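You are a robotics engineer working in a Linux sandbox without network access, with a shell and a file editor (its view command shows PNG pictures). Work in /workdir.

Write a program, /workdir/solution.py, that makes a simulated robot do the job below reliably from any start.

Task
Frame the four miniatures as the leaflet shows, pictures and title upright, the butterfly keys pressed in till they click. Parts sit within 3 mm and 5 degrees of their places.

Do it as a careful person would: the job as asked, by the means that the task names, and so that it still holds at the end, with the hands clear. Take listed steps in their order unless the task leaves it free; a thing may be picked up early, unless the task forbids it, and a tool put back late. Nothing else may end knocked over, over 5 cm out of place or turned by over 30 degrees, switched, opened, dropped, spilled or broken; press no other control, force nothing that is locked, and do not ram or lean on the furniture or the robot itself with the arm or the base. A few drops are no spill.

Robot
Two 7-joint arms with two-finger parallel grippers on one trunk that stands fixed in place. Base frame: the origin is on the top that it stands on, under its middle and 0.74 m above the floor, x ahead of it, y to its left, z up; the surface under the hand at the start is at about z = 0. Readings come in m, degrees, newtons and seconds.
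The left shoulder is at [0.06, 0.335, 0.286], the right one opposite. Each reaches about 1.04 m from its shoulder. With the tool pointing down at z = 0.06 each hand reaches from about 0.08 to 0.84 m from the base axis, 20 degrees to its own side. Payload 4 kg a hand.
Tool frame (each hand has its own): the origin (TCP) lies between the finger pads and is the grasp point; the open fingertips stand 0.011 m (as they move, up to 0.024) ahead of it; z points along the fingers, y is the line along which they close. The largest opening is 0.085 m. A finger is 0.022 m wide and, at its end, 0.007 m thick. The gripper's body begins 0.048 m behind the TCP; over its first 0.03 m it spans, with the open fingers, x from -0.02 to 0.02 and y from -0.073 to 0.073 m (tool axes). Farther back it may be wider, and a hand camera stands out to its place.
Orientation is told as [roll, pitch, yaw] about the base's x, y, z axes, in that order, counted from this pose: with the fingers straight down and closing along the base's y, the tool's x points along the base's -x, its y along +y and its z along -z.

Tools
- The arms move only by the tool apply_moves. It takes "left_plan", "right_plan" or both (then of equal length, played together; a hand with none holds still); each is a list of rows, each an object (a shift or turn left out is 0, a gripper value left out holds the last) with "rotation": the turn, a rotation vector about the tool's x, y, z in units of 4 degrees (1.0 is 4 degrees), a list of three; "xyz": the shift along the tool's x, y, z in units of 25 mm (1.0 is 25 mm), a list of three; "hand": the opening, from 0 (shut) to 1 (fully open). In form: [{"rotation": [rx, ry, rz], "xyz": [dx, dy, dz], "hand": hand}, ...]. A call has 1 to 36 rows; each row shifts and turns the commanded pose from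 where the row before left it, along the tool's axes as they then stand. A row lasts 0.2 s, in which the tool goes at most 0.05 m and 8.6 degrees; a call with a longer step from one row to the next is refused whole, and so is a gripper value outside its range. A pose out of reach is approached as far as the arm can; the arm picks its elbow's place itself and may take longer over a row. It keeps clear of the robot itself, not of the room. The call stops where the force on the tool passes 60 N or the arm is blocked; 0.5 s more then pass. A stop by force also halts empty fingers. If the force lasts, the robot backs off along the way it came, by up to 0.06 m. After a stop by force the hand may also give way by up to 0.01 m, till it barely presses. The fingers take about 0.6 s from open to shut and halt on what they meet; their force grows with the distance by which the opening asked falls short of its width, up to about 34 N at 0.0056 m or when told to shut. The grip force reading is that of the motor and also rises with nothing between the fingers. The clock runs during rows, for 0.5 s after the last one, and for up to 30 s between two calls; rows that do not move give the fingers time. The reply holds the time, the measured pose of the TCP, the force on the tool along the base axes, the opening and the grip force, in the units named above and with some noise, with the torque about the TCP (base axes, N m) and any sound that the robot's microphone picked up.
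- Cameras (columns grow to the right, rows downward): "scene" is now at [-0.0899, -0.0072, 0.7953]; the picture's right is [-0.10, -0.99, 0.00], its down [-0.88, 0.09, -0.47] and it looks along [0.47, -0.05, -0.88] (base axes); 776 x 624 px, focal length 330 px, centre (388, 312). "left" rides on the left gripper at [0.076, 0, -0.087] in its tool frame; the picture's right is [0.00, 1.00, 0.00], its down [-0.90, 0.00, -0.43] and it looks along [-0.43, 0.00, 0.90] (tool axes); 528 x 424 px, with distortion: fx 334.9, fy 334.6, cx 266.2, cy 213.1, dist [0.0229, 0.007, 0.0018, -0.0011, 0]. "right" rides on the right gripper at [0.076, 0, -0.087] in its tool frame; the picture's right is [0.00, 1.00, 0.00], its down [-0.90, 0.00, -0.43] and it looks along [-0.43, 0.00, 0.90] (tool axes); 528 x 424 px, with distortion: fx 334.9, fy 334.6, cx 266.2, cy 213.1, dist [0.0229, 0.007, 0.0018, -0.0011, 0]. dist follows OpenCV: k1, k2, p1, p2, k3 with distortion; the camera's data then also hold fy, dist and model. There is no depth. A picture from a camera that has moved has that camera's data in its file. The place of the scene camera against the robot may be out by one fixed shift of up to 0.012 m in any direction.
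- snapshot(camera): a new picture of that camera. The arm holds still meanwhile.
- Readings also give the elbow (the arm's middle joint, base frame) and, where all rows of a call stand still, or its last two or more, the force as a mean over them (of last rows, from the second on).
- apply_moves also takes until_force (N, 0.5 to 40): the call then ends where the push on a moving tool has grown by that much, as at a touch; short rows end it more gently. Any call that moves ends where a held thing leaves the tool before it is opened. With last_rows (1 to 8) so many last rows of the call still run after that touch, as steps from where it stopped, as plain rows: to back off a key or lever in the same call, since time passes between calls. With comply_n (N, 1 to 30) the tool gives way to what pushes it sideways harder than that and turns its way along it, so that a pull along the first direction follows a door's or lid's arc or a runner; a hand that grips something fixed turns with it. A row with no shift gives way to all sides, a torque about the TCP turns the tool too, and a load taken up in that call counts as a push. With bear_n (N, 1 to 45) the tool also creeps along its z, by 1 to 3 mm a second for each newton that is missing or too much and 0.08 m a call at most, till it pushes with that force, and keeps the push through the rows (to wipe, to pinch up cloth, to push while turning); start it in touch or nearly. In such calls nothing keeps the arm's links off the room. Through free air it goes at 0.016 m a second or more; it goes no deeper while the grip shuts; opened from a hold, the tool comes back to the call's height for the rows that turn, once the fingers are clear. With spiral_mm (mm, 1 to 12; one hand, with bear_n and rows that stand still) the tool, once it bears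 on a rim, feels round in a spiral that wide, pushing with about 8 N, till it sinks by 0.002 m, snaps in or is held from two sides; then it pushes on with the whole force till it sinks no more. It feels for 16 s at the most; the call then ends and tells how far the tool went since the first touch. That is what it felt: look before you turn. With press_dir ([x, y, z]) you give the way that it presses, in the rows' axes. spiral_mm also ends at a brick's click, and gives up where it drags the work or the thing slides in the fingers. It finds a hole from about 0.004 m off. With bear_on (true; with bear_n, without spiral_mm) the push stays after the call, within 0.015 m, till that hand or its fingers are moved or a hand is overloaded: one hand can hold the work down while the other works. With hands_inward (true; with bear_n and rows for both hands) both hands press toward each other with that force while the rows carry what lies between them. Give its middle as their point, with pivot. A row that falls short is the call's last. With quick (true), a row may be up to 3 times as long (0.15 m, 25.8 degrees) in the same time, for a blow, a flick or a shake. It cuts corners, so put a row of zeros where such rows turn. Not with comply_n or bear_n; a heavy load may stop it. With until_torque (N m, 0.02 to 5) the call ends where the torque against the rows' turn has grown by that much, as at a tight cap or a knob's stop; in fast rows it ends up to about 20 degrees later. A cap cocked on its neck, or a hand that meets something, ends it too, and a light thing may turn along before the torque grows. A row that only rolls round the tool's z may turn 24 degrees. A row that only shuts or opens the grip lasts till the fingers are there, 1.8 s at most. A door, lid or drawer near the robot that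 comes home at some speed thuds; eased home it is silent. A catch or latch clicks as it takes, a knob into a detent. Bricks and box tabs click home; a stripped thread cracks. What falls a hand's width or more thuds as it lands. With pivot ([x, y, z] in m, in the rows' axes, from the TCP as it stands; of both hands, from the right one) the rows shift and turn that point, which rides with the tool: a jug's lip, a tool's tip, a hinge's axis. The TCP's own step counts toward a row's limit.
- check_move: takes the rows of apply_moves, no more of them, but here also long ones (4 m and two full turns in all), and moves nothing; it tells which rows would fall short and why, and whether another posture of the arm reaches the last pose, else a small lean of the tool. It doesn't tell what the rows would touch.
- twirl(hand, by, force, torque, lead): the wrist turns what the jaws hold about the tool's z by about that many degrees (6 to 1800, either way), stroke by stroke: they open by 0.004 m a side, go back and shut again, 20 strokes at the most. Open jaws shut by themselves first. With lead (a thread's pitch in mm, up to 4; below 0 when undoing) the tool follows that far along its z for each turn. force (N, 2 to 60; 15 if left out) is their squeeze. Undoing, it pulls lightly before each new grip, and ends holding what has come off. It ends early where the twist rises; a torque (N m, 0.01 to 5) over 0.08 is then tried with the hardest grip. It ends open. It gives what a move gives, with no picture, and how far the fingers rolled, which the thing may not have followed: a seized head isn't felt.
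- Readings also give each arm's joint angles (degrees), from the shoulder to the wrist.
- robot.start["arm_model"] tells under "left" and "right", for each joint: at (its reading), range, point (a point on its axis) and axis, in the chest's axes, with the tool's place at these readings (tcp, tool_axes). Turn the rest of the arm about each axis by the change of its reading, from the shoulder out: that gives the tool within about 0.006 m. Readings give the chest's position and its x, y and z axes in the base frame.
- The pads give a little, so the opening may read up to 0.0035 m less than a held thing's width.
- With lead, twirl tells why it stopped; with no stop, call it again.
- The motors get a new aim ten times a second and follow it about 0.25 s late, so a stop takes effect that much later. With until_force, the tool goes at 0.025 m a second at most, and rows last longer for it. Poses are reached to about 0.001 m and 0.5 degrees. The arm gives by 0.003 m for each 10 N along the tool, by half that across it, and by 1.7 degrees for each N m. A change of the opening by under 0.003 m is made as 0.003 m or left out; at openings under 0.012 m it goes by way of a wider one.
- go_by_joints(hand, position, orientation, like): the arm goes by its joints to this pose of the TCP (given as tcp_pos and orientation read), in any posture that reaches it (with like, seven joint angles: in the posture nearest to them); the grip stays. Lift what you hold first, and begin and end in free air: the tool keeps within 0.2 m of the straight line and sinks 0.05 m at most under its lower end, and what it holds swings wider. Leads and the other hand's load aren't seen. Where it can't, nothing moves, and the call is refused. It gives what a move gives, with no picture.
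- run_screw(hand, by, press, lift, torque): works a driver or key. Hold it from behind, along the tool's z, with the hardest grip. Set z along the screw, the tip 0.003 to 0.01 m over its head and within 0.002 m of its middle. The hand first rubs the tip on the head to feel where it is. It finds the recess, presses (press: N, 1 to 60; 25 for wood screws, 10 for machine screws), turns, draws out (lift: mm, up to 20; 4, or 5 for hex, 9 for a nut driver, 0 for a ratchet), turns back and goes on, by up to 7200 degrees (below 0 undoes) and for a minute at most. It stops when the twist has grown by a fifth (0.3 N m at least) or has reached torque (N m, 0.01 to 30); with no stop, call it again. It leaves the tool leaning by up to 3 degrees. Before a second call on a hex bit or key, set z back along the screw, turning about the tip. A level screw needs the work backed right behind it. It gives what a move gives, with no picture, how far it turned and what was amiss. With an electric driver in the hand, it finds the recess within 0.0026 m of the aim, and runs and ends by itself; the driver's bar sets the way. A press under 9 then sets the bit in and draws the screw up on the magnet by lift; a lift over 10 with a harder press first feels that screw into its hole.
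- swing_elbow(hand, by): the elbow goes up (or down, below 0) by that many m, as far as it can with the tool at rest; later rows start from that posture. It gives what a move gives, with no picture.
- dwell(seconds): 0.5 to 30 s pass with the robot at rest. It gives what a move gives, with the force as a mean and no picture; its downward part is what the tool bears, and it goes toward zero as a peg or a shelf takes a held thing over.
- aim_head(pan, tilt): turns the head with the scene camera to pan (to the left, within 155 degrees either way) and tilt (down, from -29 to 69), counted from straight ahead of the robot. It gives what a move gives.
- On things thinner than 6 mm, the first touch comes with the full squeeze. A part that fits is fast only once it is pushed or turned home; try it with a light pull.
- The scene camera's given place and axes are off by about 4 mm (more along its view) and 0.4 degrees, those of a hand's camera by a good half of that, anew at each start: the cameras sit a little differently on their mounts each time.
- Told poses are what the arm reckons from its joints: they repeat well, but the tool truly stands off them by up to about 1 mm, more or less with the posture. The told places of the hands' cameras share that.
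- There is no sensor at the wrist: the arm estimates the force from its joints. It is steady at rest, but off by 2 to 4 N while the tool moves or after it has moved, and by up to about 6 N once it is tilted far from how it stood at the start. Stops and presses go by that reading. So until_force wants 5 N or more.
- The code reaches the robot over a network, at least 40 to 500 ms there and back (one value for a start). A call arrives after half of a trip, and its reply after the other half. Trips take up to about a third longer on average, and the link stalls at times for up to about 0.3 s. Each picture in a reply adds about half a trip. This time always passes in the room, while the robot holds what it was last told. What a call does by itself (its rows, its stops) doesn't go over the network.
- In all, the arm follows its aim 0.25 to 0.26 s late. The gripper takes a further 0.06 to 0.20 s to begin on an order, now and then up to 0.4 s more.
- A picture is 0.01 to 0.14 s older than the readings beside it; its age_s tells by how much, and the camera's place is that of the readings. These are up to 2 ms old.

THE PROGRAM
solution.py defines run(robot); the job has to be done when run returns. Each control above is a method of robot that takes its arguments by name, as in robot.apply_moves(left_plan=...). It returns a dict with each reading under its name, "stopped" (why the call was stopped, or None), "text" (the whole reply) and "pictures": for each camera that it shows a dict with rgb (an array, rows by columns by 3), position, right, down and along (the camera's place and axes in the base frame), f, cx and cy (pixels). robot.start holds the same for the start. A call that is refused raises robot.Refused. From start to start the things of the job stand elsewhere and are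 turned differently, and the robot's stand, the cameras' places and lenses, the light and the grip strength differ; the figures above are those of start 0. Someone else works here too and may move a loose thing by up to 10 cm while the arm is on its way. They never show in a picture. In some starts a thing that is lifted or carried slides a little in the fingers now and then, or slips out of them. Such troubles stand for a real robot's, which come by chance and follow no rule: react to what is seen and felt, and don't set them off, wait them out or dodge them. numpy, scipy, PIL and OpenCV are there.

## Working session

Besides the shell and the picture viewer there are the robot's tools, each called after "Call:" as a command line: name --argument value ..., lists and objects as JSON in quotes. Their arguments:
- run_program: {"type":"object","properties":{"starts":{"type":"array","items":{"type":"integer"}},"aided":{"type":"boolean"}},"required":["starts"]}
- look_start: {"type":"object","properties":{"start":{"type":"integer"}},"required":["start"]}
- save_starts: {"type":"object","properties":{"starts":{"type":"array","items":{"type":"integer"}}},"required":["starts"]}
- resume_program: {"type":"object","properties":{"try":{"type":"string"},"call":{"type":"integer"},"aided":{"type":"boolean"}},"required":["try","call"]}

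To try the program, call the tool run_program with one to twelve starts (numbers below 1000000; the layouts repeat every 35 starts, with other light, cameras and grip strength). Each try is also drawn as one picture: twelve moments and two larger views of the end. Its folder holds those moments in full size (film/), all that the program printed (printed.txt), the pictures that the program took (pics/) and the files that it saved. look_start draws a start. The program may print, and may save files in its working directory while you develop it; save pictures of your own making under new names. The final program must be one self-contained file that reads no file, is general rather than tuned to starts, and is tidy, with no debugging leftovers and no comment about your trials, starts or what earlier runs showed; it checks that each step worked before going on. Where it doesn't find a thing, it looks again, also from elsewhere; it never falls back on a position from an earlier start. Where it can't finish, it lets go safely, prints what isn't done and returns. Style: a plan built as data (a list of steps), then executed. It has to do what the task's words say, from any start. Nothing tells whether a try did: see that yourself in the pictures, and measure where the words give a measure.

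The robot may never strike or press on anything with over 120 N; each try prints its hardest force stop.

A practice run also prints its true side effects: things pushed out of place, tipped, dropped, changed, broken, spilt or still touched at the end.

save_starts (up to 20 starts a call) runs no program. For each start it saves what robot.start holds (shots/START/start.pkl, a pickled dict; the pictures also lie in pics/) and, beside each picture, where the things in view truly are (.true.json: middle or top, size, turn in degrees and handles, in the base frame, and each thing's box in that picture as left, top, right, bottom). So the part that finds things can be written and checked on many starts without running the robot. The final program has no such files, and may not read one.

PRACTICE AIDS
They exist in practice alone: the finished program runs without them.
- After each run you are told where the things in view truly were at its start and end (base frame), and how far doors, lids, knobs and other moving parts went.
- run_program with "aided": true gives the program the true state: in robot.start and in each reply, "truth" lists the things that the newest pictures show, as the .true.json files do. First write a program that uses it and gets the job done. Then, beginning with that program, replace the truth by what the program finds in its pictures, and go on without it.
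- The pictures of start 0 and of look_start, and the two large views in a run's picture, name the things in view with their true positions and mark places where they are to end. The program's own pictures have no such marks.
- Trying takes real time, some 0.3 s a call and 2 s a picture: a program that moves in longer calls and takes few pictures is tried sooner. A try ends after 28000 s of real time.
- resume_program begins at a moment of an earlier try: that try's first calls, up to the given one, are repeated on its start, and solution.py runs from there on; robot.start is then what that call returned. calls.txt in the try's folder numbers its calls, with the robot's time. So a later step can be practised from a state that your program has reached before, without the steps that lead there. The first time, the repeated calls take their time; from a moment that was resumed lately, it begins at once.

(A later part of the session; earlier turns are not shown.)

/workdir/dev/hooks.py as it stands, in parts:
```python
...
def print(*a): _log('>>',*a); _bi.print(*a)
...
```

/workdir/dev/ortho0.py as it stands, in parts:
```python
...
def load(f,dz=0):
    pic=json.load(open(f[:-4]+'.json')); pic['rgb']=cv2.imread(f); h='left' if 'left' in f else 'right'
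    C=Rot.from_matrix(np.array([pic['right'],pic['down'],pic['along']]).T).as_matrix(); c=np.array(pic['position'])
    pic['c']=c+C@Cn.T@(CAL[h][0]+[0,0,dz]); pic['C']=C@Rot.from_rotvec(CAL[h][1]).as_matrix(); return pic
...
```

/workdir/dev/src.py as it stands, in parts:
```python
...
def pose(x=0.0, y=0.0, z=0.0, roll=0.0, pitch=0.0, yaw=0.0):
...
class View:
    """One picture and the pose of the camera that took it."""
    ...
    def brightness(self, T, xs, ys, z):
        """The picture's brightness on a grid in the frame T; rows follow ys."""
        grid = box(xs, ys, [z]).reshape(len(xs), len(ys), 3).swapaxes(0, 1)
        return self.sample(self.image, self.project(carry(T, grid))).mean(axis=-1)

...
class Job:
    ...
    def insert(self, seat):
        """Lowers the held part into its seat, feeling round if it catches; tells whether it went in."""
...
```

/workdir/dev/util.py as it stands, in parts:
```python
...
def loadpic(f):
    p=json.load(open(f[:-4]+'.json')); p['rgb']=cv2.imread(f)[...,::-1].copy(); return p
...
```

```bash
cd /workdir && cat dev/hooks.py dev/x_mould.py dev/util.py dev/build.py dev/smoke.py; cat /tmp/dir.py; ls runs | tail -30
```

```text
# ======== development hooks (not part of the final program)
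import pickle as _pickle, time as _time, traceback as _tb, builtins as _bi, sys as _sys
_LOG=[]; _TXT=[]
def _vec(T): return np.round(np.r_[T[:3,3],Rotation.from_matrix(T[:3,:3]).as_euler('xyz',degrees=True)],2).tolist()
def _log(*a): _TXT.append(' '.join(str(x) for x in a))
def print(*a): _log('>>',*a); _bi.print(*a)
class _Rec:
    def __init__(s,robot): s._r=robot; s.start=robot.start; s.Refused=robot.Refused; s.n=0; s.keep('start',{},robot.start)
    def keep(s,name,kw,r):
        r=dict(r); r['pictures']={k:{a:b for a,b in p.items() if a!='rgb'} for k,p in (r.get('pictures') or {}).items()}; _LOG.append((s.n,name,kw,r))
    def __getattr__(s,name):
        def call(**kw):
            s.n+=1; t=_time.time()
            if s.n>800: raise RuntimeError('too many calls')
            try: r=getattr(s._r,name)(**kw)
            except s._r.Refused as e:
                _LOG.append((s.n,name,kw,str(e))); _log(s.n,name,'REFUSED',e); raise
            s.keep(name,kw,r)
            h=kw.get('hand') or ('left' if 'left_plan' in kw else 'right')
            if 'time_s' in r and name!='snapshot':
                extra={k:v for k,v in r.items() if not k.startswith(('left','right','chest','head','time','text','pictures','truth','stopped'))}
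                opt={k:v for k,v in kw.items() if k in('until_force','bear_n','spiral_mm')}
                _log(s.n,name[:5],h[0],opt or '','t',r['time_s'],np.round(np.array(r[h+'_tcp_pos'])*1000,1).tolist(),r[h+'_orientation'],'F',r[h+'_wrist_force'],'w',round(r[h+'_grip_width']*1000,1),r[h+'_finger_force'],np.round(r[h+'_joint angles']).astype(int).tolist(),(r['stopped'] or '').replace('the force on the tool changed by as much as was asked; the commanded pose now lies on the row\'s line, as far along as the tool got','touch'),extra or '')
            else: _log(s.n,name,kw.get('camera',''))
            return r
        return call
_refine=refine
_vinit=View.__init__
def _vi(s,*a,**k): _vinit(s,*a,**k); s.n=_LOG[-1][0]
View.__init__=_vi
_NAMES={id(v):k for k,v in list(globals().items()) if isinstance(v,(Prism,Round))}
_NAMES.update({id(IN_HAND[MOULDING]):'MOULDING',id(IN_HAND[KEY]):'KEY'})
def _spec(s):
    return _NAMES.get(id(s)) or ([(_spec(m),T) for m,T in s.members] if isinstance(s,Group) else ('round',s.rings))
_SEEN=[]
def _who():
    f=_sys._getframe(2)
    return f.f_code.co_qualname.split('.<locals>')[0].split('.')[-1]
def refine(views,shape,guess,*a,**k):
    view=views[-1]; s=_refine(views,shape,guess,*a,**k); _SEEN.append(dict(n=view.n,cam=view.pose,free=np.packbits(view.free),shape=_spec(shape),guess=guess,args=a,kw=k,pose=s.pose,support=s.support,seen=s.seen,who=_who(),ns=[v.n for v in views],cams=[v.pose for v in views]))
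    if _SEEN[-1]['who']!='held_pose': _log('     fit',_SEEN[-1]['who'],_NAMES.get(id(shape),'group'),_vec(s.pose),'d',_vec(inv(guess)@s.pose),'sup %.2f seen %.2f'%(s.support,s.seen))
    return s
_held=held_pose
def held_pose(view,kind,expected,tool):
    s=_held(view,kind,expected,tool); _log('     fit held',kind.name,_vec(s.pose),'d',_vec(inv(expected)@s.pose),'sup %.2f seen %.2f'%(s.support,s.seen)); return s
_run=run
def run(robot):
    t=_time.time(); rec=_Rec(robot)
    try: _run(rec)
    except Exception: _log(_tb.format_exc()); print('CRASH',repr(_sys.exc_info()[1]),[(f.lineno,f.name) for f in _tb.extract_tb(_sys.exc_info()[2])][-4:])
    finally:
        last=[r for _,_,_,r in _LOG if isinstance(r,dict) and 'time_s' in r][-1]
        _bi.print('calls',rec.n,'sim',last['time_s'],'real',round(_time.time()-t))
        open('log.txt','w').write('\n'.join(_TXT)+'\n'); _pickle.dump(_LOG,open('log.pkl','wb')); _pickle.dump(_SEEN,open('fits.pkl','wb'))
# dev: lets mouldings fall onto their sides, so that the program has to roll them upright
def _upset(job,place,roll):
    arms=job.arms
    for i in range(4):
        part,_=job.approach(place)
        if part.kind.tumbled: print('on side',_NAMES[id(part.kind.shape)]); return
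        kind=part.kind; part.kind=replace(MOULDINGS,tips=(10,),offsets=(0,),max_tilt=0,tumbled=True,roll=roll*(70,60,78,66)[i]/66); TUMBLED_MOULDINGS.append(part.kind)
        try:
            grasp=job.plan_grasp(part,place)
            arms.use(grasp.hand); arms.open_wide(); arms.travel(part.pose@grasp.tool@pose(*MOULDINGS.look))
            job.check_before_grip=lambda part:None
            try: job.pick(part,grasp)
            finally: del job.check_before_grip
        finally: TUMBLED_MOULDINGS.pop(); part.kind=kind
        arms.load=(kind,arms.load[1])
        T=grasp.stopover
        if lean_of(T)<5: job.lay_down([T]); continue
        arms.travel(raised(T@grasp.tool,60)); arms.move(raised(T@grasp.tool,(45,45,35,55)[i]))
        arms.load=None; job.loose.append(Part(kind,pose(*T[:2,3]),lost=True))
        arms.set_fingers(70); arms.move(arms.aim@pose(z=-25)); arms.rise()
        print('let fall',_vec(T))
PLAN[4:]=[Step('upset',_upset,(BOTTOM,-66),2),fitting(BOTTOM),Step('upset',_upset,(SIDES[0],66),2),fitting(SIDES[0]),
          Step('upset',_upset,(SIDES[1],-66),2),fitting(SIDES[1])]
_att=Job.attempt
def _attempt(job,step): return _att(job,step) or step.title=='upset'
Job.attempt=_attempt
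_ld=Job.lay_down
def _lay(job,spots):
    k=job.arms.load[0]; _ld(job,spots); _log('>> laid',k.name,_NAMES.get(id(k.shape)),k.tumbled,_vec(job.loose[-1].pose),job.loose[-1].lost)
Job.lay_down=_lay
import sys,json,pickle,glob,os,time
sys.path.insert(0,'/workdir/dev')
import numpy as np,cv2
np.set_printoptions(precision=2,suppress=True,linewidth=200)
import src as S
from src import *
def loadpic(f):
    p=json.load(open(f[:-4]+'.json')); p['rgb']=cv2.imread(f)[...,::-1].copy(); return p
def vec(T):
    return np.r_[T[:3,3],Rotation.from_matrix(T[:3,:3]).as_euler('xyz',degrees=True)]
def truth(s):
    T={}
    for f in glob.glob(f'/workdir/shots/{s}/pics/*.true.json'):
        for t in json.load(open(f))['things']: T[(t['name'],tuple(t['centre']))]=t
    return list(T.values())
def tpose(t):
    return pose(t['centre'][0]*1000,t['centre'][1]*1000,t['foot_top_z'][0]*1000,yaw=t['yaw']+(45 if 'key' in t['name'] else 0))
def overlay(view,items,scale=2,crop=None):
    im=cv2.resize(view.image[...,::-1].astype(np.uint8),None,fx=scale,fy=scale,interpolation=cv2.INTER_CUBIC)
    m=cv2.resize(view.free,None,fx=scale,fy=scale,interpolation=cv2.INTER_NEAREST)
    cs,_=cv2.findContours(m,cv2.RETR_LIST,cv2.CHAIN_APPROX_SIMPLE); cv2.drawContours(im,cs,-1,(255,0,255),1)
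    for shape,T,col in items:
        P,_,w=shape.edges(carry(inv(T),view.pose[:3,3]))
        for p in (view.project(carry(T,P))+.5)*scale-.5: cv2.circle(im,(int(round(p[0])),int(round(p[1]))),1 if scale>1 else 0,col,-1)
    if crop is not None:
        (x,y),r=crop; x=int(x*scale);y=int(y*scale); r=int(r*scale)
        im=cv2.copyMakeBorder(im,r,r,r,r,0)[max(y,0):max(y,0)+2*r,max(x,0):max(x,0)+2*r]
    return im
def montage(ims,cols,f='/tmp/m.png'):
    h=max(i.shape[0] for i in ims); w=max(i.shape[1] for i in ims)
    W=np.zeros((h*((len(ims)+cols-1)//cols),w*cols,3),np.uint8)
    for i,im in enumerate(ims): W[h*(i//cols):h*(i//cols)+im.shape[0],w*(i%cols):w*(i%cols)+im.shape[1]]=im
    cv2.imwrite(f,W)
def mkshape(spec):
    if isinstance(spec,str): return getattr(S,spec)
    if isinstance(spec,tuple): return Round(*spec[1])
    return Group((mkshape(m),T) for m,T in spec)
class Run:
    """A try's folder: its calls, pictures (by hook call number) and fits."""
    def __init__(s,name):
        s.dir='/workdir/runs/'+name; s.log=pickle.load(open(s.dir+'/log.pkl','rb')); s.fits=pickle.load(open(s.dir+'/fits.pkl','rb'))
        snaps=[(n,kw['camera']) for n,name,kw,r in s.log if name=='snapshot']
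        files=sorted(f for f in glob.glob(s.dir+'/pics/*.png') if not os.path.basename(f).startswith('000'))
        files.sort(key=lambda f:int(os.path.basename(f).split('_')[0]))
        s.file=dict(zip([n for n,c in snaps][::-1],files[::-1]))
    def view(s,fit):
        v=View(loadpic(s.file[fit['n']]),fit['cam']); v.free=np.unpackbits(fit['free'])[:v.free.size].reshape(v.free.shape).copy(); return v
    def reading(s,n):
        return [r for m,name,kw,r in s.log if m<=n and isinstance(r,dict) and 'left_tcp_pos' in r][-1]
    def tool(s,n):
        h=[kw['camera'] for m,name,kw,r in s.log if m==n][0]; r=s.reading(n)
        return pose(*(1000*np.array(r[h+'_tcp_pos'])),*r[h+'_orientation'])@DOWN
def crops(R,items,r=70,scale=3,cols=4,f='/tmp/m.png'):
    """items: (call n, base point or None)"""
    ims=[]
    for n,pt in items:
        fs=[q for q in R.fits if n in q['ns']]
        v=View(loadpic(R.file[n]),fs[0]['cams'][fs[0]['ns'].index(n)] if fs else told_pose(loadpic(R.file[n])))
        c=v.project(np.array([pt],float))[0] if pt is not None else (264,212)
        im=overlay(v,[],scale,(c,r)).copy(); cv2.putText(im,str(n),(4,18),0,0.6,(255,255,255),2); ims.append(im)
    if f: montage(ims,cols,f)
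    return ims
def truths(R,n,name):
    r=[r for m,nm,kw,r in R.log if m==n][0]
    return [(t['centre'],t['yaw'],t['tilt'],t['foot_top_z']) for t in r.get('truth',[]) if name in t['name']]
def kind_of(t):
    n=t['name']
    if 'key' in n: return S.KEYS
    if 'plate' in n: return S.TITLE
    if 'mould' in n: return S.MOULDINGS
    for c,k in S.MINIATURES.items():
        if 'mini' in n and c in n: return k
def pictures(names,who=None):
    """(run, n, view, truth list) for each hand picture that has a fit."""
    for name in names:
        R=Run(name); done=set(); L={n:(nm,kw,r) for n,nm,kw,r in R.log}
        for f in R.fits:
            if f['n'] in done or L[f['n']][1].get('camera') not in('left','right') or (who and f['who'] not in who): continue
            done.add(f['n']); yield R,f['n'],R.view(f),L[f['n']][2].get('truth',[]),f['who']
import glob,sys
src=''.join(open(f).read() for f in sorted(glob.glob('/workdir/parts/*.py'))).rstrip()+'\n'
open('/workdir/dev/src.py','w').write(src)
if len(sys.argv)>1:
    if sys.argv[1]=='dev': src+='\n\n'+''.join(open('/workdir/dev/'+f).read() for f in ['hooks.py']+sys.argv[2:])
    open('/workdir/solution.py','w').write(src)
print(src.count('\n'),'lines')
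import sys; sys.path.insert(0,'/workdir'); sys.path.insert(0,'/workdir/dev')
import pickle,numpy as np, solution as Z, util
rows=pickle.load(open('/tmp/held.pkl','rb'))
if hasattr(Z,'_LOG'): Z._LOG.append((1,'x',{},{}))
for name,kind in(('MOULDING',Z.MOULDINGS),('PLATE',Z.TITLE),('KEY',Z.KEYS),('MINIATURE',Z.MINIATURES['red'])):
    r=[r for r in rows if r['name']==name][0]
    v=Z.View(util.loadpic(r['file']),r['cam']); Z.held_pose(v,kind,r['expected'],r['tool'])
    Z.spot([v,v],Z.WAYS_TO_LIE.get(kind.name,[kind]),r['expected'][:2,3],30,[],[(Z.BOARD,Z.pose(345,-70))])
if hasattr(Z,'_LOG'): pickle.dumps(Z._SEEN); print(len(Z._SEEN),{f['who'] for f in Z._SEEN}); print(Z._TXT[0])
# undefined names
import ast,builtins,symtable
src=open('/workdir/solution.py').read()
def walk(t):
    for s in t.get_symbols():
        if s.is_global() and s.is_referenced() and not hasattr(Z,s.get_name()) and not hasattr(builtins,s.get_name()): print('UNDEFINED',s.get_name(),t.get_name())
    for c in t.get_children(): walk(c)
walk(symtable.symtable(src,'s','exec'))
# the planner for tumbled parts
job=Z.Job.__new__(Z.Job); B=Z.pose(345,-70,15,yaw=-90)
job.arms=type('A',(),dict(room=Z.Room(B,Z.pose(600,-70,yaw=-90)),joints={h:Z.parked(h)[1] for h in Z.HANDS},hand=None))()
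job.filled=Z.PLACES[:8]; job.failed=[]
import time
for place in (Z.CORNERS[0],Z.NAMEPLATE):
    for k in Z.WAYS_TO_LIE[place.kind.name][1:]:
        for T in (Z.pose(190,-126,yaw=75),Z.pose(420,200,yaw=10)):
            p=Z.Part(k,T); job.loose=[p]; t=time.time(); g=job.plan_grasp(p,place)
            print(k.name,k.shape.height,g.hand,'cost %.0f'%g.cost,util.vec(g.stopover).round(),'%.1fs'%(time.time()-t))
job.filled=Z.PLACES[:4]
others=[Z.Part(Z.MOULDINGS,Z.pose(x,y,yaw=a)) for x,y,a in((391,207,25),(346,-422,22),(335,305,0))]+[Z.Part(Z.TITLE,Z.pose(397,-289,yaw=-115))]+[Z.Part(Z.KEYS,Z.pose(x,y)) for x,y in((322,99),(244,95),(117,179),(403,111))]
for k in Z.TUMBLED_MOULDINGS:
    for T in (Z.pose(616,-432,yaw=-132),Z.pose(616,-432,yaw=48),Z.pose(345,-70,27,yaw=30)):
        p=Z.Part(k,T); job.loose=others+[p]; t=time.time()
        try:
            g=job.plan_grasp(p,Z.BOTTOM)
            print(k.name,k.shape.height,g.hand,'cost %.0f'%g.cost,util.vec(g.stopover).round(),'%.1fs'%(time.time()-t),'bench %.1f'%Z.hand_overlap(g.stopover@g.tool,g.width,g.width+5,[]),(Z.moved_balls(g.stopover@g.tool,Z.hand_balls(g.width+5))@(0,0,1,-1)).round()[:8])
        except Z.Trouble as e: print(e,'%.1fs'%(time.time()-t))
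import sys; sys.path.insert(0,'/workdir/dev')
from util import *
rows=[]; ims=[]
for name in ['017_start%d'%s for s in (3,8,9,16,18,19)]:
    R=Run(name); L={n:r for n,nm,kw,r in R.log}
    best={}
    for f in R.fits:
        if f['who']=='spot' and isinstance(f['shape'],str) and 'SIDE' in f['shape'] and f['support']>0.7 and f['seen']>0.75:
            if f['n'] not in best or f['support']>best[f['n']]['support']: best[f['n']]=f
    for n,f in best.items():
        e=carry(inv(f['pose']),f['cam'][:3,3])
        if abs(e[1])<70 or (name=='017_start8' and n>140) or n>400: continue
        v=R.view(f); T=f['pose'] if e[1]>0 else f['pose']@pose(yaw=180)
        xs=np.arange(115,-115,-0.25); zs=np.arange(36,-4,-0.25)
        g=box(xs,[11],zs).reshape(len(xs),len(zs),3).swapaxes(0,1)
        im=v.sample(v.image,v.project(carry(T,g)))[...,::-1]; im=(255*np.clip(im/160,0,1)**0.7).astype(np.uint8).copy()
        holes, ends = (np.percentile(v.brightness(T @ pose(y=11, roll=90), np.r_[a, -a], b, 0), 15) for a, b in ((np.arange(47, 54), np.arange(13, 20)), (np.arange(86, 96), np.arange(7, 26))))
        cv2.putText(im,'%s %d %s %.2f h%.0f e%.0f %s'%(name[4:],n,f['shape'][12:],f['support'],holes,ends,e.round()),(4,14),0,0.5,(255,255,255),1); ims.append(im[::2,::2] if 0 else im)
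        rows.append((name,n,f['shape'],R.file[n],f['cam'],T))
pickle.dump(rows,open('/tmp/dir.pkl','wb')); print(len(rows))
montage([cv2.resize(i,None,fx=.7,fy=.7,interpolation=cv2.INTER_AREA) for i in ims],2)
013_start18
013_start19
014_start11
014_start13
014_start14
014_start15
014_start16
014_start17
014_start18
014_start19
015_start11
015_start13
015_start14
015_start15
015_start16
015_start17
015_start18
015_start19
016_start16
016_start17
016_start19
016_start3
016_start8
016_start9
017_start16
017_start18
017_start19
017_start3
017_start8
017_start9
```

```bash
cd /workdir && grep -n ">>" runs/017_start8/log.txt | head -40; grep -v "^     fit" runs/017_start8/log.txt | sed -n 110,150p | cut -c1-220
```

```text
64:>> upset: a pose is out of reach
70:>> laid moulding MOULDING False [350.0, -470.31, 0.0, 0.0, 0.0, 0.0] False
82:>> upset: a pose is out of reach
91:>> laid moulding MOULDING False [350.0, -470.31, 0.0, 0.0, 0.0, 0.0] False
126:>> upset: the moulding is out of reach
132:>> upset: the moulding is out of reach
177:>> let fall [495.34, 249.69, 15.04, -70.0, 0.0, 90.0]
197:>> on side MOULDING_ON_SHORT_SIDE
207:>> fit the top moulding: the arm cannot get there
218:>> fit the top moulding: the arm cannot get there
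230:>> fit the top moulding: the arm cannot get there
241:>> fit the top moulding: the arm cannot get there
253:>> fit the top moulding: the arm cannot get there
265:>> fit the top moulding: the arm cannot get there
276:>> fit the top moulding: the arm cannot get there
287:>> fit the top moulding: the arm cannot get there
291:>> Not done: fit the top moulding
104 snapshot left
105 go_by l  t 277.4 [397.3, 559.7, 325.3] [-4.4, -1.4, -140.4] F [1.1, -0.2, -1.1] w 85.0 0.0 [-32, 15, -1, 86, 4, 81, -9]  
106 go_by l  t 279.8 [192.7, 696.8, 370.0] [0.0, -0.2, -110.0] F [1.0, -0.9, -1.6] w 85.0 0.0 [-68, 10, 3, 83, 0, 87, 1]  
107 go_by r  t 283.9 [639.1, -366.6, 273.9] [1.7, -3.6, -117.5] F [-0.7, -0.6, 0.1] w 85.0 0.0 [-2, 39, -1, 56, 4, 85, 64]  
108 go_by r  t 286.5 [516.6, -34.3, 226.6] [-0.5, -3.2, -53.2] F [-0.2, -1.5, 0.5] w 85.0 0.1 [35, 36, 0, 71, 3, 73, 91]  
109 go_by r  t 289.7 [413.1, 277.6, 162.7] [0.0, 0.1, 4.9] F [-0.2, -0.3, 1.4] w 85.0 0.0 [57, 69, -19, 16, 18, 96, 122]  
110 apply r  t 291.1 [429.0, 278.3, 69.0] [-0.1, 0.1, 4.9] F [-2.3, -0.9, -0.3] w 45.2 0.1 [55, 73, -19, 24, 18, 84, 122]  
111 apply r {'until_force': 8.0} t 294.3 [428.4, 278.6, 33.2] [-0.1, 0.1, 4.9] F [-1.5, -0.5, 1.7] w 45.2 0.1 [55, 75, -19, 27, 18, 80, 121]  
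112 apply r  t 295.7 [428.3, 278.2, 33.1] [-0.2, 0.1, 4.9] F [-0.6, -1.0, 2.2] w 32.0 28.7 [55, 75, -19, 27, 18, 80, 121]  
113 apply r  t 297.3 [428.2, 278.8, 92.6] [-0.1, 0.1, 4.9] F [-0.6, -1.9, -0.9] w 32.0 28.9 [56, 72, -19, 22, 18, 87, 122]  
114 go_by r  t 298.6 [438.6, 245.8, 106.5] [-9.5, -4.9, 12.1] F [-0.2, -1.1, -1.3] w 32.0 28.7 [58, 71, -20, 24, 28, 92, 126]  
115 go_by r  t 299.9 [449.6, 217.3, 103.9] [-19.4, -9.1, 20.2] F [-1.4, -1.2, -0.4] w 32.0 29.0 [59, 69, -20, 31, 38, 91, 128]  
116 go_by r  t 301.7 [474.6, 185.9, 97.7] [-39.9, -12.9, 40.9] F [0.1, -2.1, -0.2] w 32.0 29.0 [62, 69, -20, 45, 58, 88, 130]  
117 go_by r  t 304.7 [464.2, 249.8, 86.2] [-70.0, 0.0, 90.2] F [-0.2, -1.9, -1.8] w 32.0 28.5 [68, 71, -21, 72, 100, 81, 132]  
118 apply r  t 305.5 [463.8, 250.1, 71.9] [-70.1, 0.0, 90.2] F [-1.4, -1.3, -1.1] w 32.0 29.1 [69, 73, -20, 71, 101, 80, 131]  
119 apply r  t 306.9 [463.7, 249.9, 71.8] [-70.0, 0.0, 90.2] F [-1.8, -1.3, 0.1] w 70.6 0.1 [69, 73, -20, 71, 101, 80, 131]  
120 apply r  t 307.7 [440.7, 249.5, 80.0] [-70.0, -0.1, 90.2] F [-1.1, -1.7, -1.3] w 70.6 0.1 [71, 72, -21, 72, 99, 82, 131]  
121 apply r  t 308.9 [440.4, 249.5, 112.3] [-70.0, 0.0, 90.1] F [-3.6, -1.7, -1.7] w 70.6 0.0 [70, 68, -22, 74, 99, 83, 133]  
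>> let fall [495.34, 249.69, 15.04, -70.0, 0.0, 90.0]
122 apply r  t 310.2 [440.3, 249.4, 111.9] [-70.0, 0.0, 90.2] F [-3.8, -1.5, -1.6] w 85.0 0.1 [70, 68, -22, 74, 99, 83, 133]  
123 apply r  t 311.2 [440.6, 249.5, 118.2] [-70.0, 0.0, 90.2] F [-2.8, -3.1, -1.5] w 85.0 0.1 [70, 68, -22, 74, 98, 83, 134]  
124 go_by r  t 317.1 [470.8, 220.7, 173.6] [-0.1, 10.0, -90.2] F [-1.7, 0.3, 0.3] w 85.0 0.0 [42, 55, -25, 47, 15, 72, 31]  
125 snapshot right
126 apply r  t 318.2 [520.6, 220.5, 173.1] [-0.2, 10.0, -90.2] F [-1.3, -1.0, -0.3] w 85.0 0.0 [41, 62, -24, 33, 15, 80, 36]  
127 snapshot right
128 go_by r  t 329.1 [443.8, 205.3, 182.2] [-5.0, -13.0, -2.7] F [-0.8, -0.4, -0.5] w 85.0 0.1 [47, 59, -43, 46, 50, 88, 99]  
129 go_by r  t 332.9 [377.4, 248.3, 175.0] [-35.1, 0.2, 90.1] F [-1.1, -1.9, -0.6] w 85.0 0.1 [57, 56, -45, 67, 73, 80, 161]  
130 snapshot right
>> on side MOULDING_ON_SHORT_SIDE
131 go_by r  t 336.9 [377.3, 248.2, 175.0] [-35.1, 0.1, 90.1] F [-0.9, -1.8, -0.6] w 85.0 0.1 [57, 56, -45, 67, 73, 80, 161]  
132 snapshot right
133 apply r  t 341.9 [425.2, 247.8, 130.8] [-17.6, -0.2, 89.8] F [-1.9, 0.9, -0.3] w 35.1 0.1 [42, 75, -84, 54, 92, 96, 175]  
134 apply r  t 342.7 [425.2, 247.8, 130.1] [-17.2, -0.2, 89.8] F [-1.0, 0.7, -0.3] w 35.1 0.2 [42, 76, -84, 54, 92, 95, 176]  
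>> fit the top moulding: the arm cannot get there
135 apply r  t 344.1 [425.2, 247.9, 131.0] [-17.2, -0.2, 89.8] F [-1.9, 0.5, -1.5] w 85.0 0.1 [42, 75, -84, 53, 92, 96, 176]  
136 go_by r  t 347.6 [377.0, 221.0, 175.7] [-34.8, -10.0, 89.9] F [-1.3, -0.1, -1.8] w 85.0 0.1 [58, 44, -29, 85, 66, 58, 150]  
137 snapshot right
138 apply r  t 352.7 [445.9, 237.7, 112.3] [-9.9, -10.0, 89.7] F [-1.2, -1.0, -0.9] w 35.5 0.1 [31, 74, -81, 62, 82, 81, 175]  
139 apply r  t 353.5 [446.8, 238.1, 112.2] [-9.4, -10.1, 89.7] F [-1.2, -0.7, -0.1] w 35.5 0.1 [31, 78, -89, 62, 89, 86, 175]  
>> fit the top moulding: the arm cannot get there
140 apply r  t 355.1 [447.2, 237.7, 111.7] [-9.4, -10.0, 89.6] F [-1.8, -0.8, 0.2] w 84.6 0.0 [31, 78, -89, 62, 89, 86, 175]  
```

View /tmp/m.png

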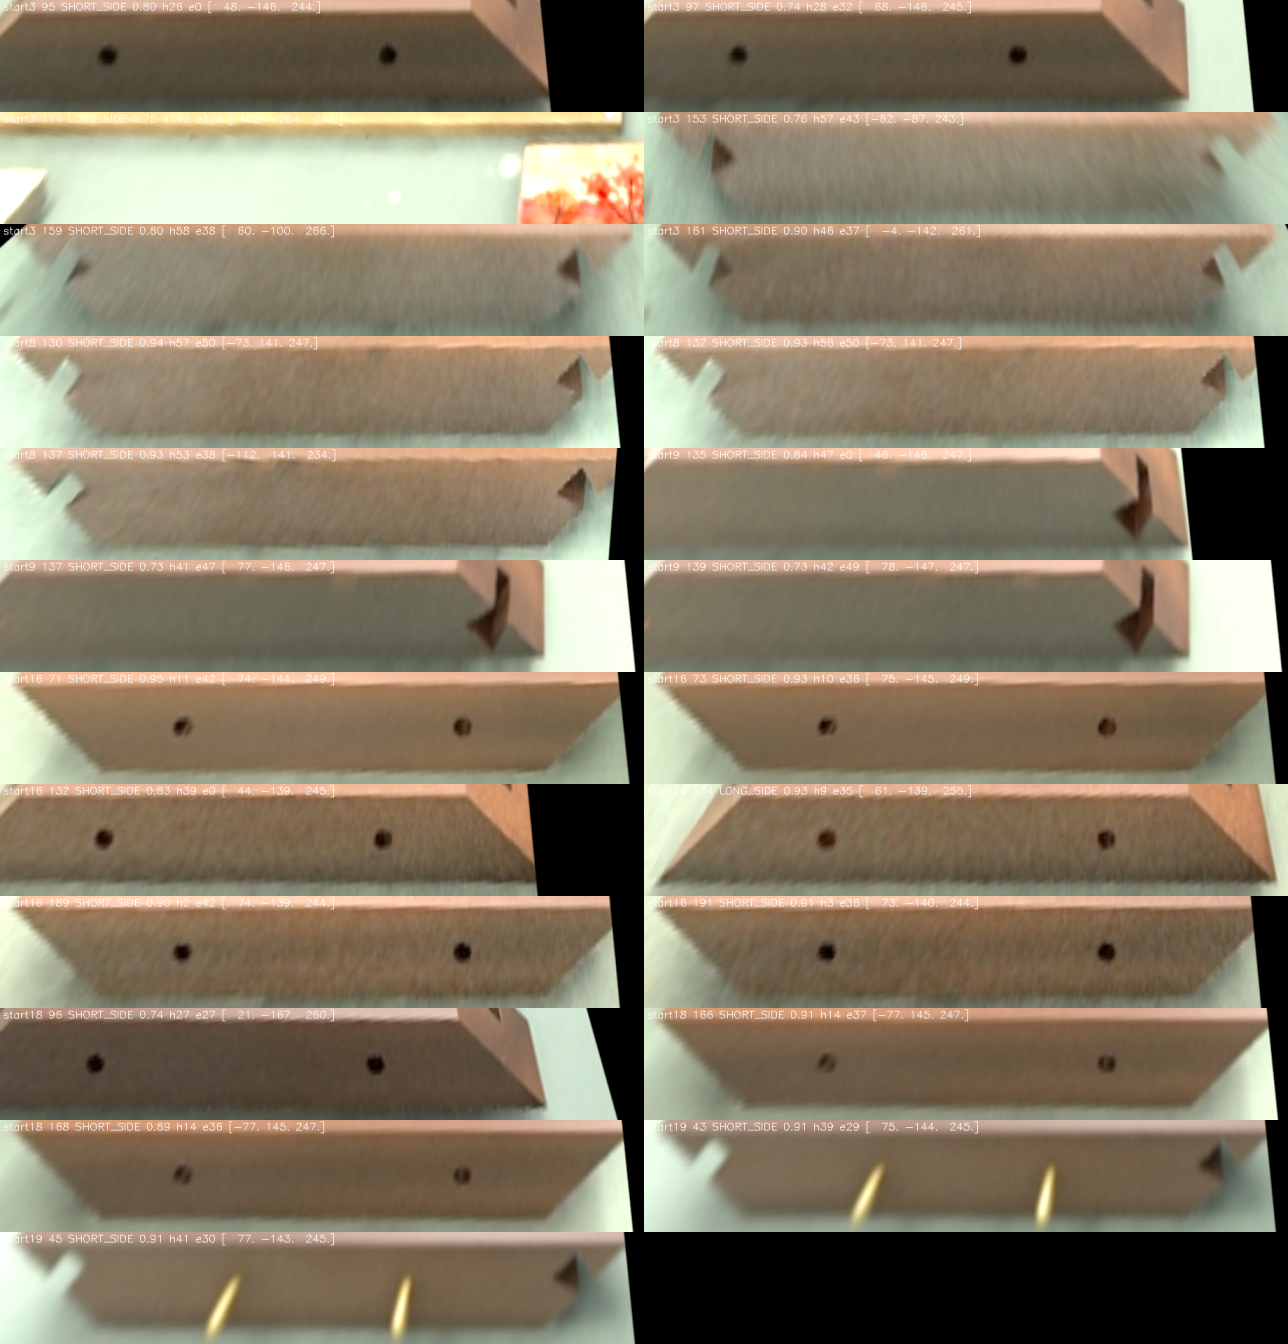

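```bash
cd /workdir && cat > /tmp/dir2.py <<'EOF'
import sys; sys.path.insert(0,'/workdir/dev')
from util import *
rows=pickle.load(open('/tmp/dir.pkl','rb'))
for name,n,shape,f,cam,T in rows:
    v=View(loadpic(f),cam)
    face=v.brightness(T@pose(y=11,roll=90),np.arange(-85,86),np.arange(13,20),0)
    line=cv2.blur(face,(3,3)).min(axis=0)/np.median(face)
    print(name,n,shape[12:],'%.2f'%np.maximum(line[:-100],line[100:]).min(), np.maximum(line[:-100],line[100:]).argmin()-35)
EOF
python3 /tmp/dir2.py; cat /tmp/story.py | head -30
```

```text
017_start3 95 SHORT_SIDE 0.08 26
017_start3 97 SHORT_SIDE 0.12 31
017_start3 114 LONG_SIDE 0.97 18
017_start3 153 SHORT_SIDE 0.93 -18
017_start3 159 SHORT_SIDE 0.87 -34
017_start3 161 SHORT_SIDE 0.95 34
017_start8 130 SHORT_SIDE 0.94 -35
017_start8 132 SHORT_SIDE 0.95 -19
017_start8 137 SHORT_SIDE 0.99 -19
017_start9 135 SHORT_SIDE 0.98 -35
017_start9 137 SHORT_SIDE 0.99 -14
017_start9 139 SHORT_SIDE 1.00 -9
017_start16 71 SHORT_SIDE 0.21 1
017_start16 73 SHORT_SIDE 0.22 1
017_start16 132 SHORT_SIDE 0.12 29
017_start16 134 LONG_SIDE 0.22 1
017_start16 189 SHORT_SIDE 0.05 0
017_start16 191 SHORT_SIDE 0.08 0
017_start18 96 SHORT_SIDE 0.06 31
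017_start18 166 SHORT_SIDE 0.42 1
017_start18 168 SHORT_SIDE 0.43 1
017_start19 43 SHORT_SIDE 0.93 -20
017_start19 45 SHORT_SIDE 0.94 -21
import sys,re; sys.path.insert(0,'/workdir/dev')
from util import *
for name in sys.argv[1:]:
    R=Run(name); txt=open(R.dir+'/log.txt').read().split('\n'); n=0; print('==',name)
    for line in txt:
        m=re.match(r'(\d+) ',line)
        if m: n=int(m.group(1))
        if line.startswith('>>'):
            r=R.reading(n); kw=[kw for m,nm,kw,_ in R.log if m<=n and nm!='snapshot'][-1]; h=kw.get('hand') or ('left' if 'left_plan' in kw else 'right'); p=np.array(r[h+'_tcp_pos'])
            nxt=[(m,x) for m,nm,kw,x in R.log if m>n and nm=='snapshot']; res=''
            for m,x in nxt[:3]:
                ts=[t for t in x.get('truth',[]) if 'mould' in t['name'] and math.dist(t['centre'][:2],p[:2])<0.15]
                if ts: t=min(ts,key=lambda t:math.dist(t['centre'][:2],p[:2])); res=(m,t['centre'],t['yaw'],t['tilt']); break
            print(n,line[3:120],'->',res)
```

```bash
cd /workdir && grep -n ">>" runs/017_start3/log.txt | head -40; grep -n "does not go in" runs/017_start3/log.txt | head -1 | cut -d: -f1 | xargs -I{} awk -v n={} 'NR>n-22 && NR<n+40' runs/017_start3/log.txt | cut -c1-220
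```

```text
56:>> upset: there is no free way for the arm
62:>> laid moulding MOULDING False [260.0, -270.39, 0.0, 0.0, 0.0, 0.0] False
75:>> upset: there is no free way for the arm
81:>> laid moulding MOULDING False [260.0, -270.39, 0.0, 0.0, 0.0, 0.0] False
123:>> let fall [405.34, -190.39, 15.04, 70.0, 0.0, -90.0]
148:>> on side MOULDING_ON_SHORT_SIDE
171:>> laid moulding MOULDING_ON_SHORT_SIDE True [395.0, -138.5, 0.0, 0.0, 0.0, 0.0] False
220:>> upset: the moulding is out of reach
241:>> let fall [260.0, 319.27, 15.04, -70.0, 0.0, 0.0]
279:>> upset: the moulding is out of reach
306:>> laid moulding MOULDING_ON_SHORT_SIDE True [254.05, 359.31, 0.0, 0.0, 0.0, 150.0] True
361:>> fit the top moulding: the moulding does not go in
368:>> laid moulding MOULDING False [395.0, -130.39, 0.0, 0.0, 0.0, 0.0] False
401:>> The miniatures are framed.
185 snapshot left
     fit check_before_grip MOULDING [207.86, 460.21, -0.0, 0.0, -0.0, 39.57] d [0.8, -0.01, 0.0, 0.0, -0.0, -0.13] sup 0.81 seen 0.75
     fit check_before_grip MOULDING_ON_SHORT_SIDE [203.94, 461.7, -0.0, -0.0, 0.0, 39.97] d [-1.25, 3.64, 0.0, 0.0, 0.0, 0.28] sup 0.39 seen 0.76
     fit check_before_grip MOULDING_ON_LONG_SIDE [204.94, 462.51, -0.0, -0.0, 0.0, 40.05] d [0.03, 3.62, 0.0, -0.0, 0.0, 0.35] sup 0.35 seen 0.75
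186 apply l {'until_force': 8.0} t 480.4 [205.7, 458.5, 33.2] [0.2, 20.1, 39.7] F [0.8, 1.4, 0.7] w 44.8 0.0 [-78, 50, -55, 133, 49, 49, 124]  
187 apply l  t 481.9 [205.7, 458.6, 33.4] [0.2, 20.0, 39.7] F [1.1, 1.4, 0.5] w 31.8 42.6 [-78, 50, -55, 133, 49, 49, 124]  
188 apply l  t 483.7 [205.9, 459.1, 94.3] [0.2, 20.0, 39.8] F [1.4, 0.3, -1.4] w 31.8 43.4 [-85, 43, -65, 130, 38, 58, 132]  
189 go_by l  t 486.6 [327.1, 317.9, 103.1] [2.1, 19.2, 64.1] F [0.6, 1.3, -0.3] w 31.8 43.2 [-43, 31, -41, 125, 6, 43, 116]  
190 go_by l  t 489.8 [391.8, 142.0, 96.2] [-0.1, 20.2, 89.4] F [0.1, 2.4, 0.8] w 31.8 42.1 [-14, 33, -38, 123, 1, 24, 71]  
191 snapshot left
     fit held moulding [391.44, 145.63, 62.79, -0.1, 0.21, 89.23] d [1.05, 0.45, 0.0, -0.0, 0.01, -0.2] sup 0.66 seen 0.49
     fit measure group [442.12, 129.17, 14.93, -0.01, -0.0, 89.64] d [0.3, -0.7, -0.08, -0.01, -0.0, 0.07] sup 0.92 seen 0.25
192 apply l  t 492.4 [444.7, 125.1, 77.5] [0.0, 19.8, 89.9] F [-1.2, 1.5, -1.4] w 31.8 42.8 [-9, 39, -34, 114, 4, 26, 70]  
193 apply l {'until_force': 8.0} t 495.1 [442.7, 125.5, 61.4] [-0.3, 19.4, 89.8] F [-0.5, 1.2, 0.9] w 31.8 42.5 [-8, 40, -32, 115, 5, 23, 69] stopped in row 10 (left hand): touch 
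194 apply l  t 496.4 [442.2, 125.8, 94.8] [0.0, 20.1, 89.8] F [-0.1, 0.5, -1.0] w 31.8 42.8 [-11, 37, -36, 114, 3, 29, 70]  
195 go_by l  t 497.8 [391.7, 142.1, 97.1] [-0.1, 20.1, 89.4] F [3.1, 1.7, -0.6] w 31.8 43.8 [-15, 33, -39, 123, 2, 24, 71]  
196 snapshot left
     fit held moulding [391.37, 146.02, 63.69, -0.1, 0.11, 89.18] d [0.23, -0.02, -0.0, -0.0, 0.0, -0.05] sup 0.66 seen 0.48
     fit measure group [442.07, 129.27, 15.0, -0.0, -0.0, 89.63] d [0.39, -0.65, -0.0, -0.0, -0.0, 0.06] sup 0.98 seen 0.25
197 apply l  t 500.6 [445.3, 124.8, 78.0] [0.0, 20.1, 89.9] F [0.3, 2.9, -0.7] w 31.8 42.3 [-10, 39, -35, 114, 4, 26, 69]  
198 apply l {'until_force': 8.0} t 503.3 [443.2, 125.1, 61.7] [-0.2, 19.6, 89.8] F [0.2, -0.1, 0.0] w 31.8 43.1 [-8, 41, -33, 115, 5, 23, 69] stopped in row 10 (left hand): touch 
>> fit the top moulding: the moulding does not go in
199 apply l  t 505.1 [442.2, 125.1, 93.9] [-0.2, 19.7, 89.8] F [-0.4, -0.2, -2.2] w 31.8 43.0 [-10, 37, -36, 114, 4, 28, 68]  
200 go_by l  t 509.0 [390.9, -131.0, 92.8] [0.3, 19.8, 0.5] F [1.9, 1.6, -1.8] w 31.8 43.0 [36, 59, -25, 58, 6, 78, 126]  
201 apply l  t 510.3 [390.8, -130.9, 63.1] [0.0, 19.8, 0.3] F [1.6, 0.0, -1.3] w 31.8 42.3 [36, 61, -25, 60, 6, 74, 126]  
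202 apply l {'until_force': 6} t 513.3 [390.7, -131.2, 37.8] [-0.1, 19.7, 0.4] F [-0.1, 0.2, 0.2] w 31.8 43.1 [36, 63, -25, 61, 7, 72, 126] stopped in row 11 (left hand): touch 
203 apply l  t 514.6 [390.7, -131.2, 37.7] [0.0, 19.7, 0.3] F [-1.0, -1.8, -0.5] w 37.4 0.0 [36, 63, -25, 60, 7, 72, 126]  
204 apply l  t 516.0 [403.0, -130.1, 70.7] [-0.1, 19.7, 0.4] F [-0.1, 0.6, -0.9] w 37.4 0.2 [36, 62, -25, 57, 7, 77, 127]  
>> laid moulding MOULDING False [395.0, -130.39, 0.0, 0.0, 0.0, 0.0] False
205 apply l  t 517.2 [403.1, -130.9, 83.9] [0.0, 19.7, 0.3] F [-0.2, 2.0, -1.5] w 37.4 0.1 [36, 61, -25, 56, 7, 78, 126]  
206 apply l  t 519.3 [403.1, -130.9, 83.7] [0.0, 19.7, 0.3] F [-0.3, 1.9, -1.5] w 85.1 0.2 [36, 61, -25, 56, 7, 78, 126]  
207 go_by l  t 521.2 [369.9, -130.3, 161.1] [0.0, -0.1, -0.2] F [1.8, -0.2, 0.5] w 85.1 0.0 [41, 44, -29, 75, 22, 67, 109]  
208 snapshot left
     fit inspect MINIATURE [468.91, -46.2, -0.01, -0.0, 0.0, 1.71] d [0.99, -1.53, -0.0, 0.0, 0.0, 0.03] sup 0.81 seen 0.74
     fit spot MOULDING [393.23, -131.36, -0.0, 0.0, 0.0, 0.15] d [0.49, -0.97, -0.0, 0.0, 0.0, 0.15] sup 0.86 seen 1.00
     fit spot MOULDING_ON_SHORT_SIDE [398.65, -135.55, 0.0, 0.0, -0.0, 0.19] d [-0.83, -0.68, 0.0, 0.0, -0.0, 0.19] sup 0.41 seen 1.00
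     fit spot MOULDING_ON_SHORT_SIDE [341.53, -4.14, -0.0, -0.0, 0.0, -0.44] d [2.5, 3.12, -0.0, -0.0, 0.0, -0.44] sup 0.66 seen 0.74
     fit spot MOULDING_ON_LONG_SIDE [412.25, -135.55, 0.0, 0.0, 0.0, 0.08] d [12.77, -0.68, 0.0, 0.0, 0.0, 0.08] sup 0.40 seen 1.00
     fit spot MOULDING_ON_LONG_SIDE [326.11, -4.02, -0.0, -0.0, 0.0, -0.44] d [-12.92, 3.24, -0.0, -0.0, 0.0, -0.44] sup 0.65 seen 0.73
209 apply l  t 525.7 [383.1, -131.4, 67.4] [0.0, 0.0, -0.2] F [0.3, 1.6, 0.4] w 45.1 0.0 [41, 51, -27, 78, 25, 56, 107]  
210 snapshot left
     fit check_before_grip MOULDING [393.7, -131.61, -0.0, -0.0, -0.0, 0.15] d [0.47, -0.25, 0.0, -0.0, -0.0, 0.0] sup 0.85 seen 0.95
     fit check_before_grip MOULDING_ON_SHORT_SIDE [393.23, -128.04, -0.0, -0.0, 0.0, 0.07] d [0.01, 3.32, -0.0, -0.0, -0.0, -0.08] sup 0.41 seen 0.80
     fit check_before_grip MOULDING_ON_LONG_SIDE [397.2, -128.03, -0.0, 0.0, 0.0, 0.1] d [3.97, 3.33, 0.0, 0.0, -0.0, -0.05] sup 0.38 seen 0.94
211 apply l {'until_force': 8.0} t 529.6 [383.8, -132.0, 31.2] [0.0, 0.0, 0.3] F [1.1, -0.7, 1.3] w 45.1 0.1 [41, 55, -26, 79, 26, 52, 106]  
212 apply l  t 531.2 [383.8, -132.1, 31.4] [0.0, 0.0, 0.3] F [0.6, 1.0, 1.6] w 31.8 42.3 [41, 55, -26, 79, 26, 52, 106]  
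213 apply l  t 532.9 [383.6, -131.7, 91.2] [0.0, 0.0, 0.4] F [-0.3, 0.7, -1.4] w 31.8 43.0 [40, 50, -28, 77, 24, 59, 107]  
214 go_by l  t 537.7 [391.7, 134.1, 94.2] [-0.1, -0.1, 89.7] F [0.5, -0.2, -0.4] w 31.8 42.9 [5, 33, -35, 114, 29, 41, 31]  
215 snapshot left
     fit held moulding [391.79, 143.4, 63.17, -0.1, 0.27, 89.56] d [-0.66, 0.01, 0.36, -0.0, 0.37, -0.14] sup 0.79 seen 0.44
     fit measure group [441.72, 129.43, 15.02, 0.0, 0.0, 89.54] d [0.55, -0.3, 0.02, 0.0, 0.0, -0.02] sup 0.98 seen 0.30
216 apply l  t 540.3 [444.0, 119.8, 76.3] [0.1, -0.2, 89.8] F [0.2, 1.0, -0.5] w 31.8 42.6 [7, 40, -33, 105, 31, 44, 34]  
217 apply l {'until_force': 8.0} t 544.1 [442.2, 120.2, 45.9] [-0.2, 0.0, 89.7] F [-0.3, 0.7, 2.2] w 31.8 43.5 [8, 43, -31, 107, 33, 39, 32] stopped in row 14 (left hand): touch 
218 apply l  t 545.4 [442.2, 120.1, 45.8] [0.0, -0.4, 89.7] F [-0.6, 0.5, 1.1] w 37.4 0.0 [9, 43, -30, 107, 33, 40, 31]  
219 apply l  t 546.8 [441.3, 120.3, 80.4] [0.0, -0.4, 89.7] F [0.3, 0.7, -1.2] w 37.4 0.0 [7, 39, -33, 106, 30, 44, 34]  
220 apply l  t 548.4 [441.2, 105.2, 176.3] [-0.1, 0.3, 89.6] F [-1.3, 1.6, -1.6] w 85.1 0.0 [4, 32, -39, 98, 22, 58, 39]  
221 snapshot left
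     fit sits group [345.85, 130.67, 14.87, 0.03, -0.03, -90.72] d [-1.06, 0.42, -0.14, 0.03, -0.03, -0.29] sup 0.90 seen 0.56
     fit sits MOULDING [441.87, 129.56, 15.29, -0.02, 0.05, 89.47] d [0.1, -0.02, -0.12, 0.01, 0.02, 0.19] sup 0.91 seen 1.00
222 go_by l  t 551.7 [456.2, 489.9, 281.5] [-2.4, -3.6, 171.2] F [0.7, -0.3, 1.3] w 85.1 0.1 [-20, 19, -1, 88, 4, 75, 27]  
223 go_by l  t 554.9 [193.0, 696.5, 370.2] [0.0, 0.0, -110.0] F [1.0, -0.3, 0.5] w 85.1 0.1 [-68, 10, 3, 83, -1, 86, 1]  
```

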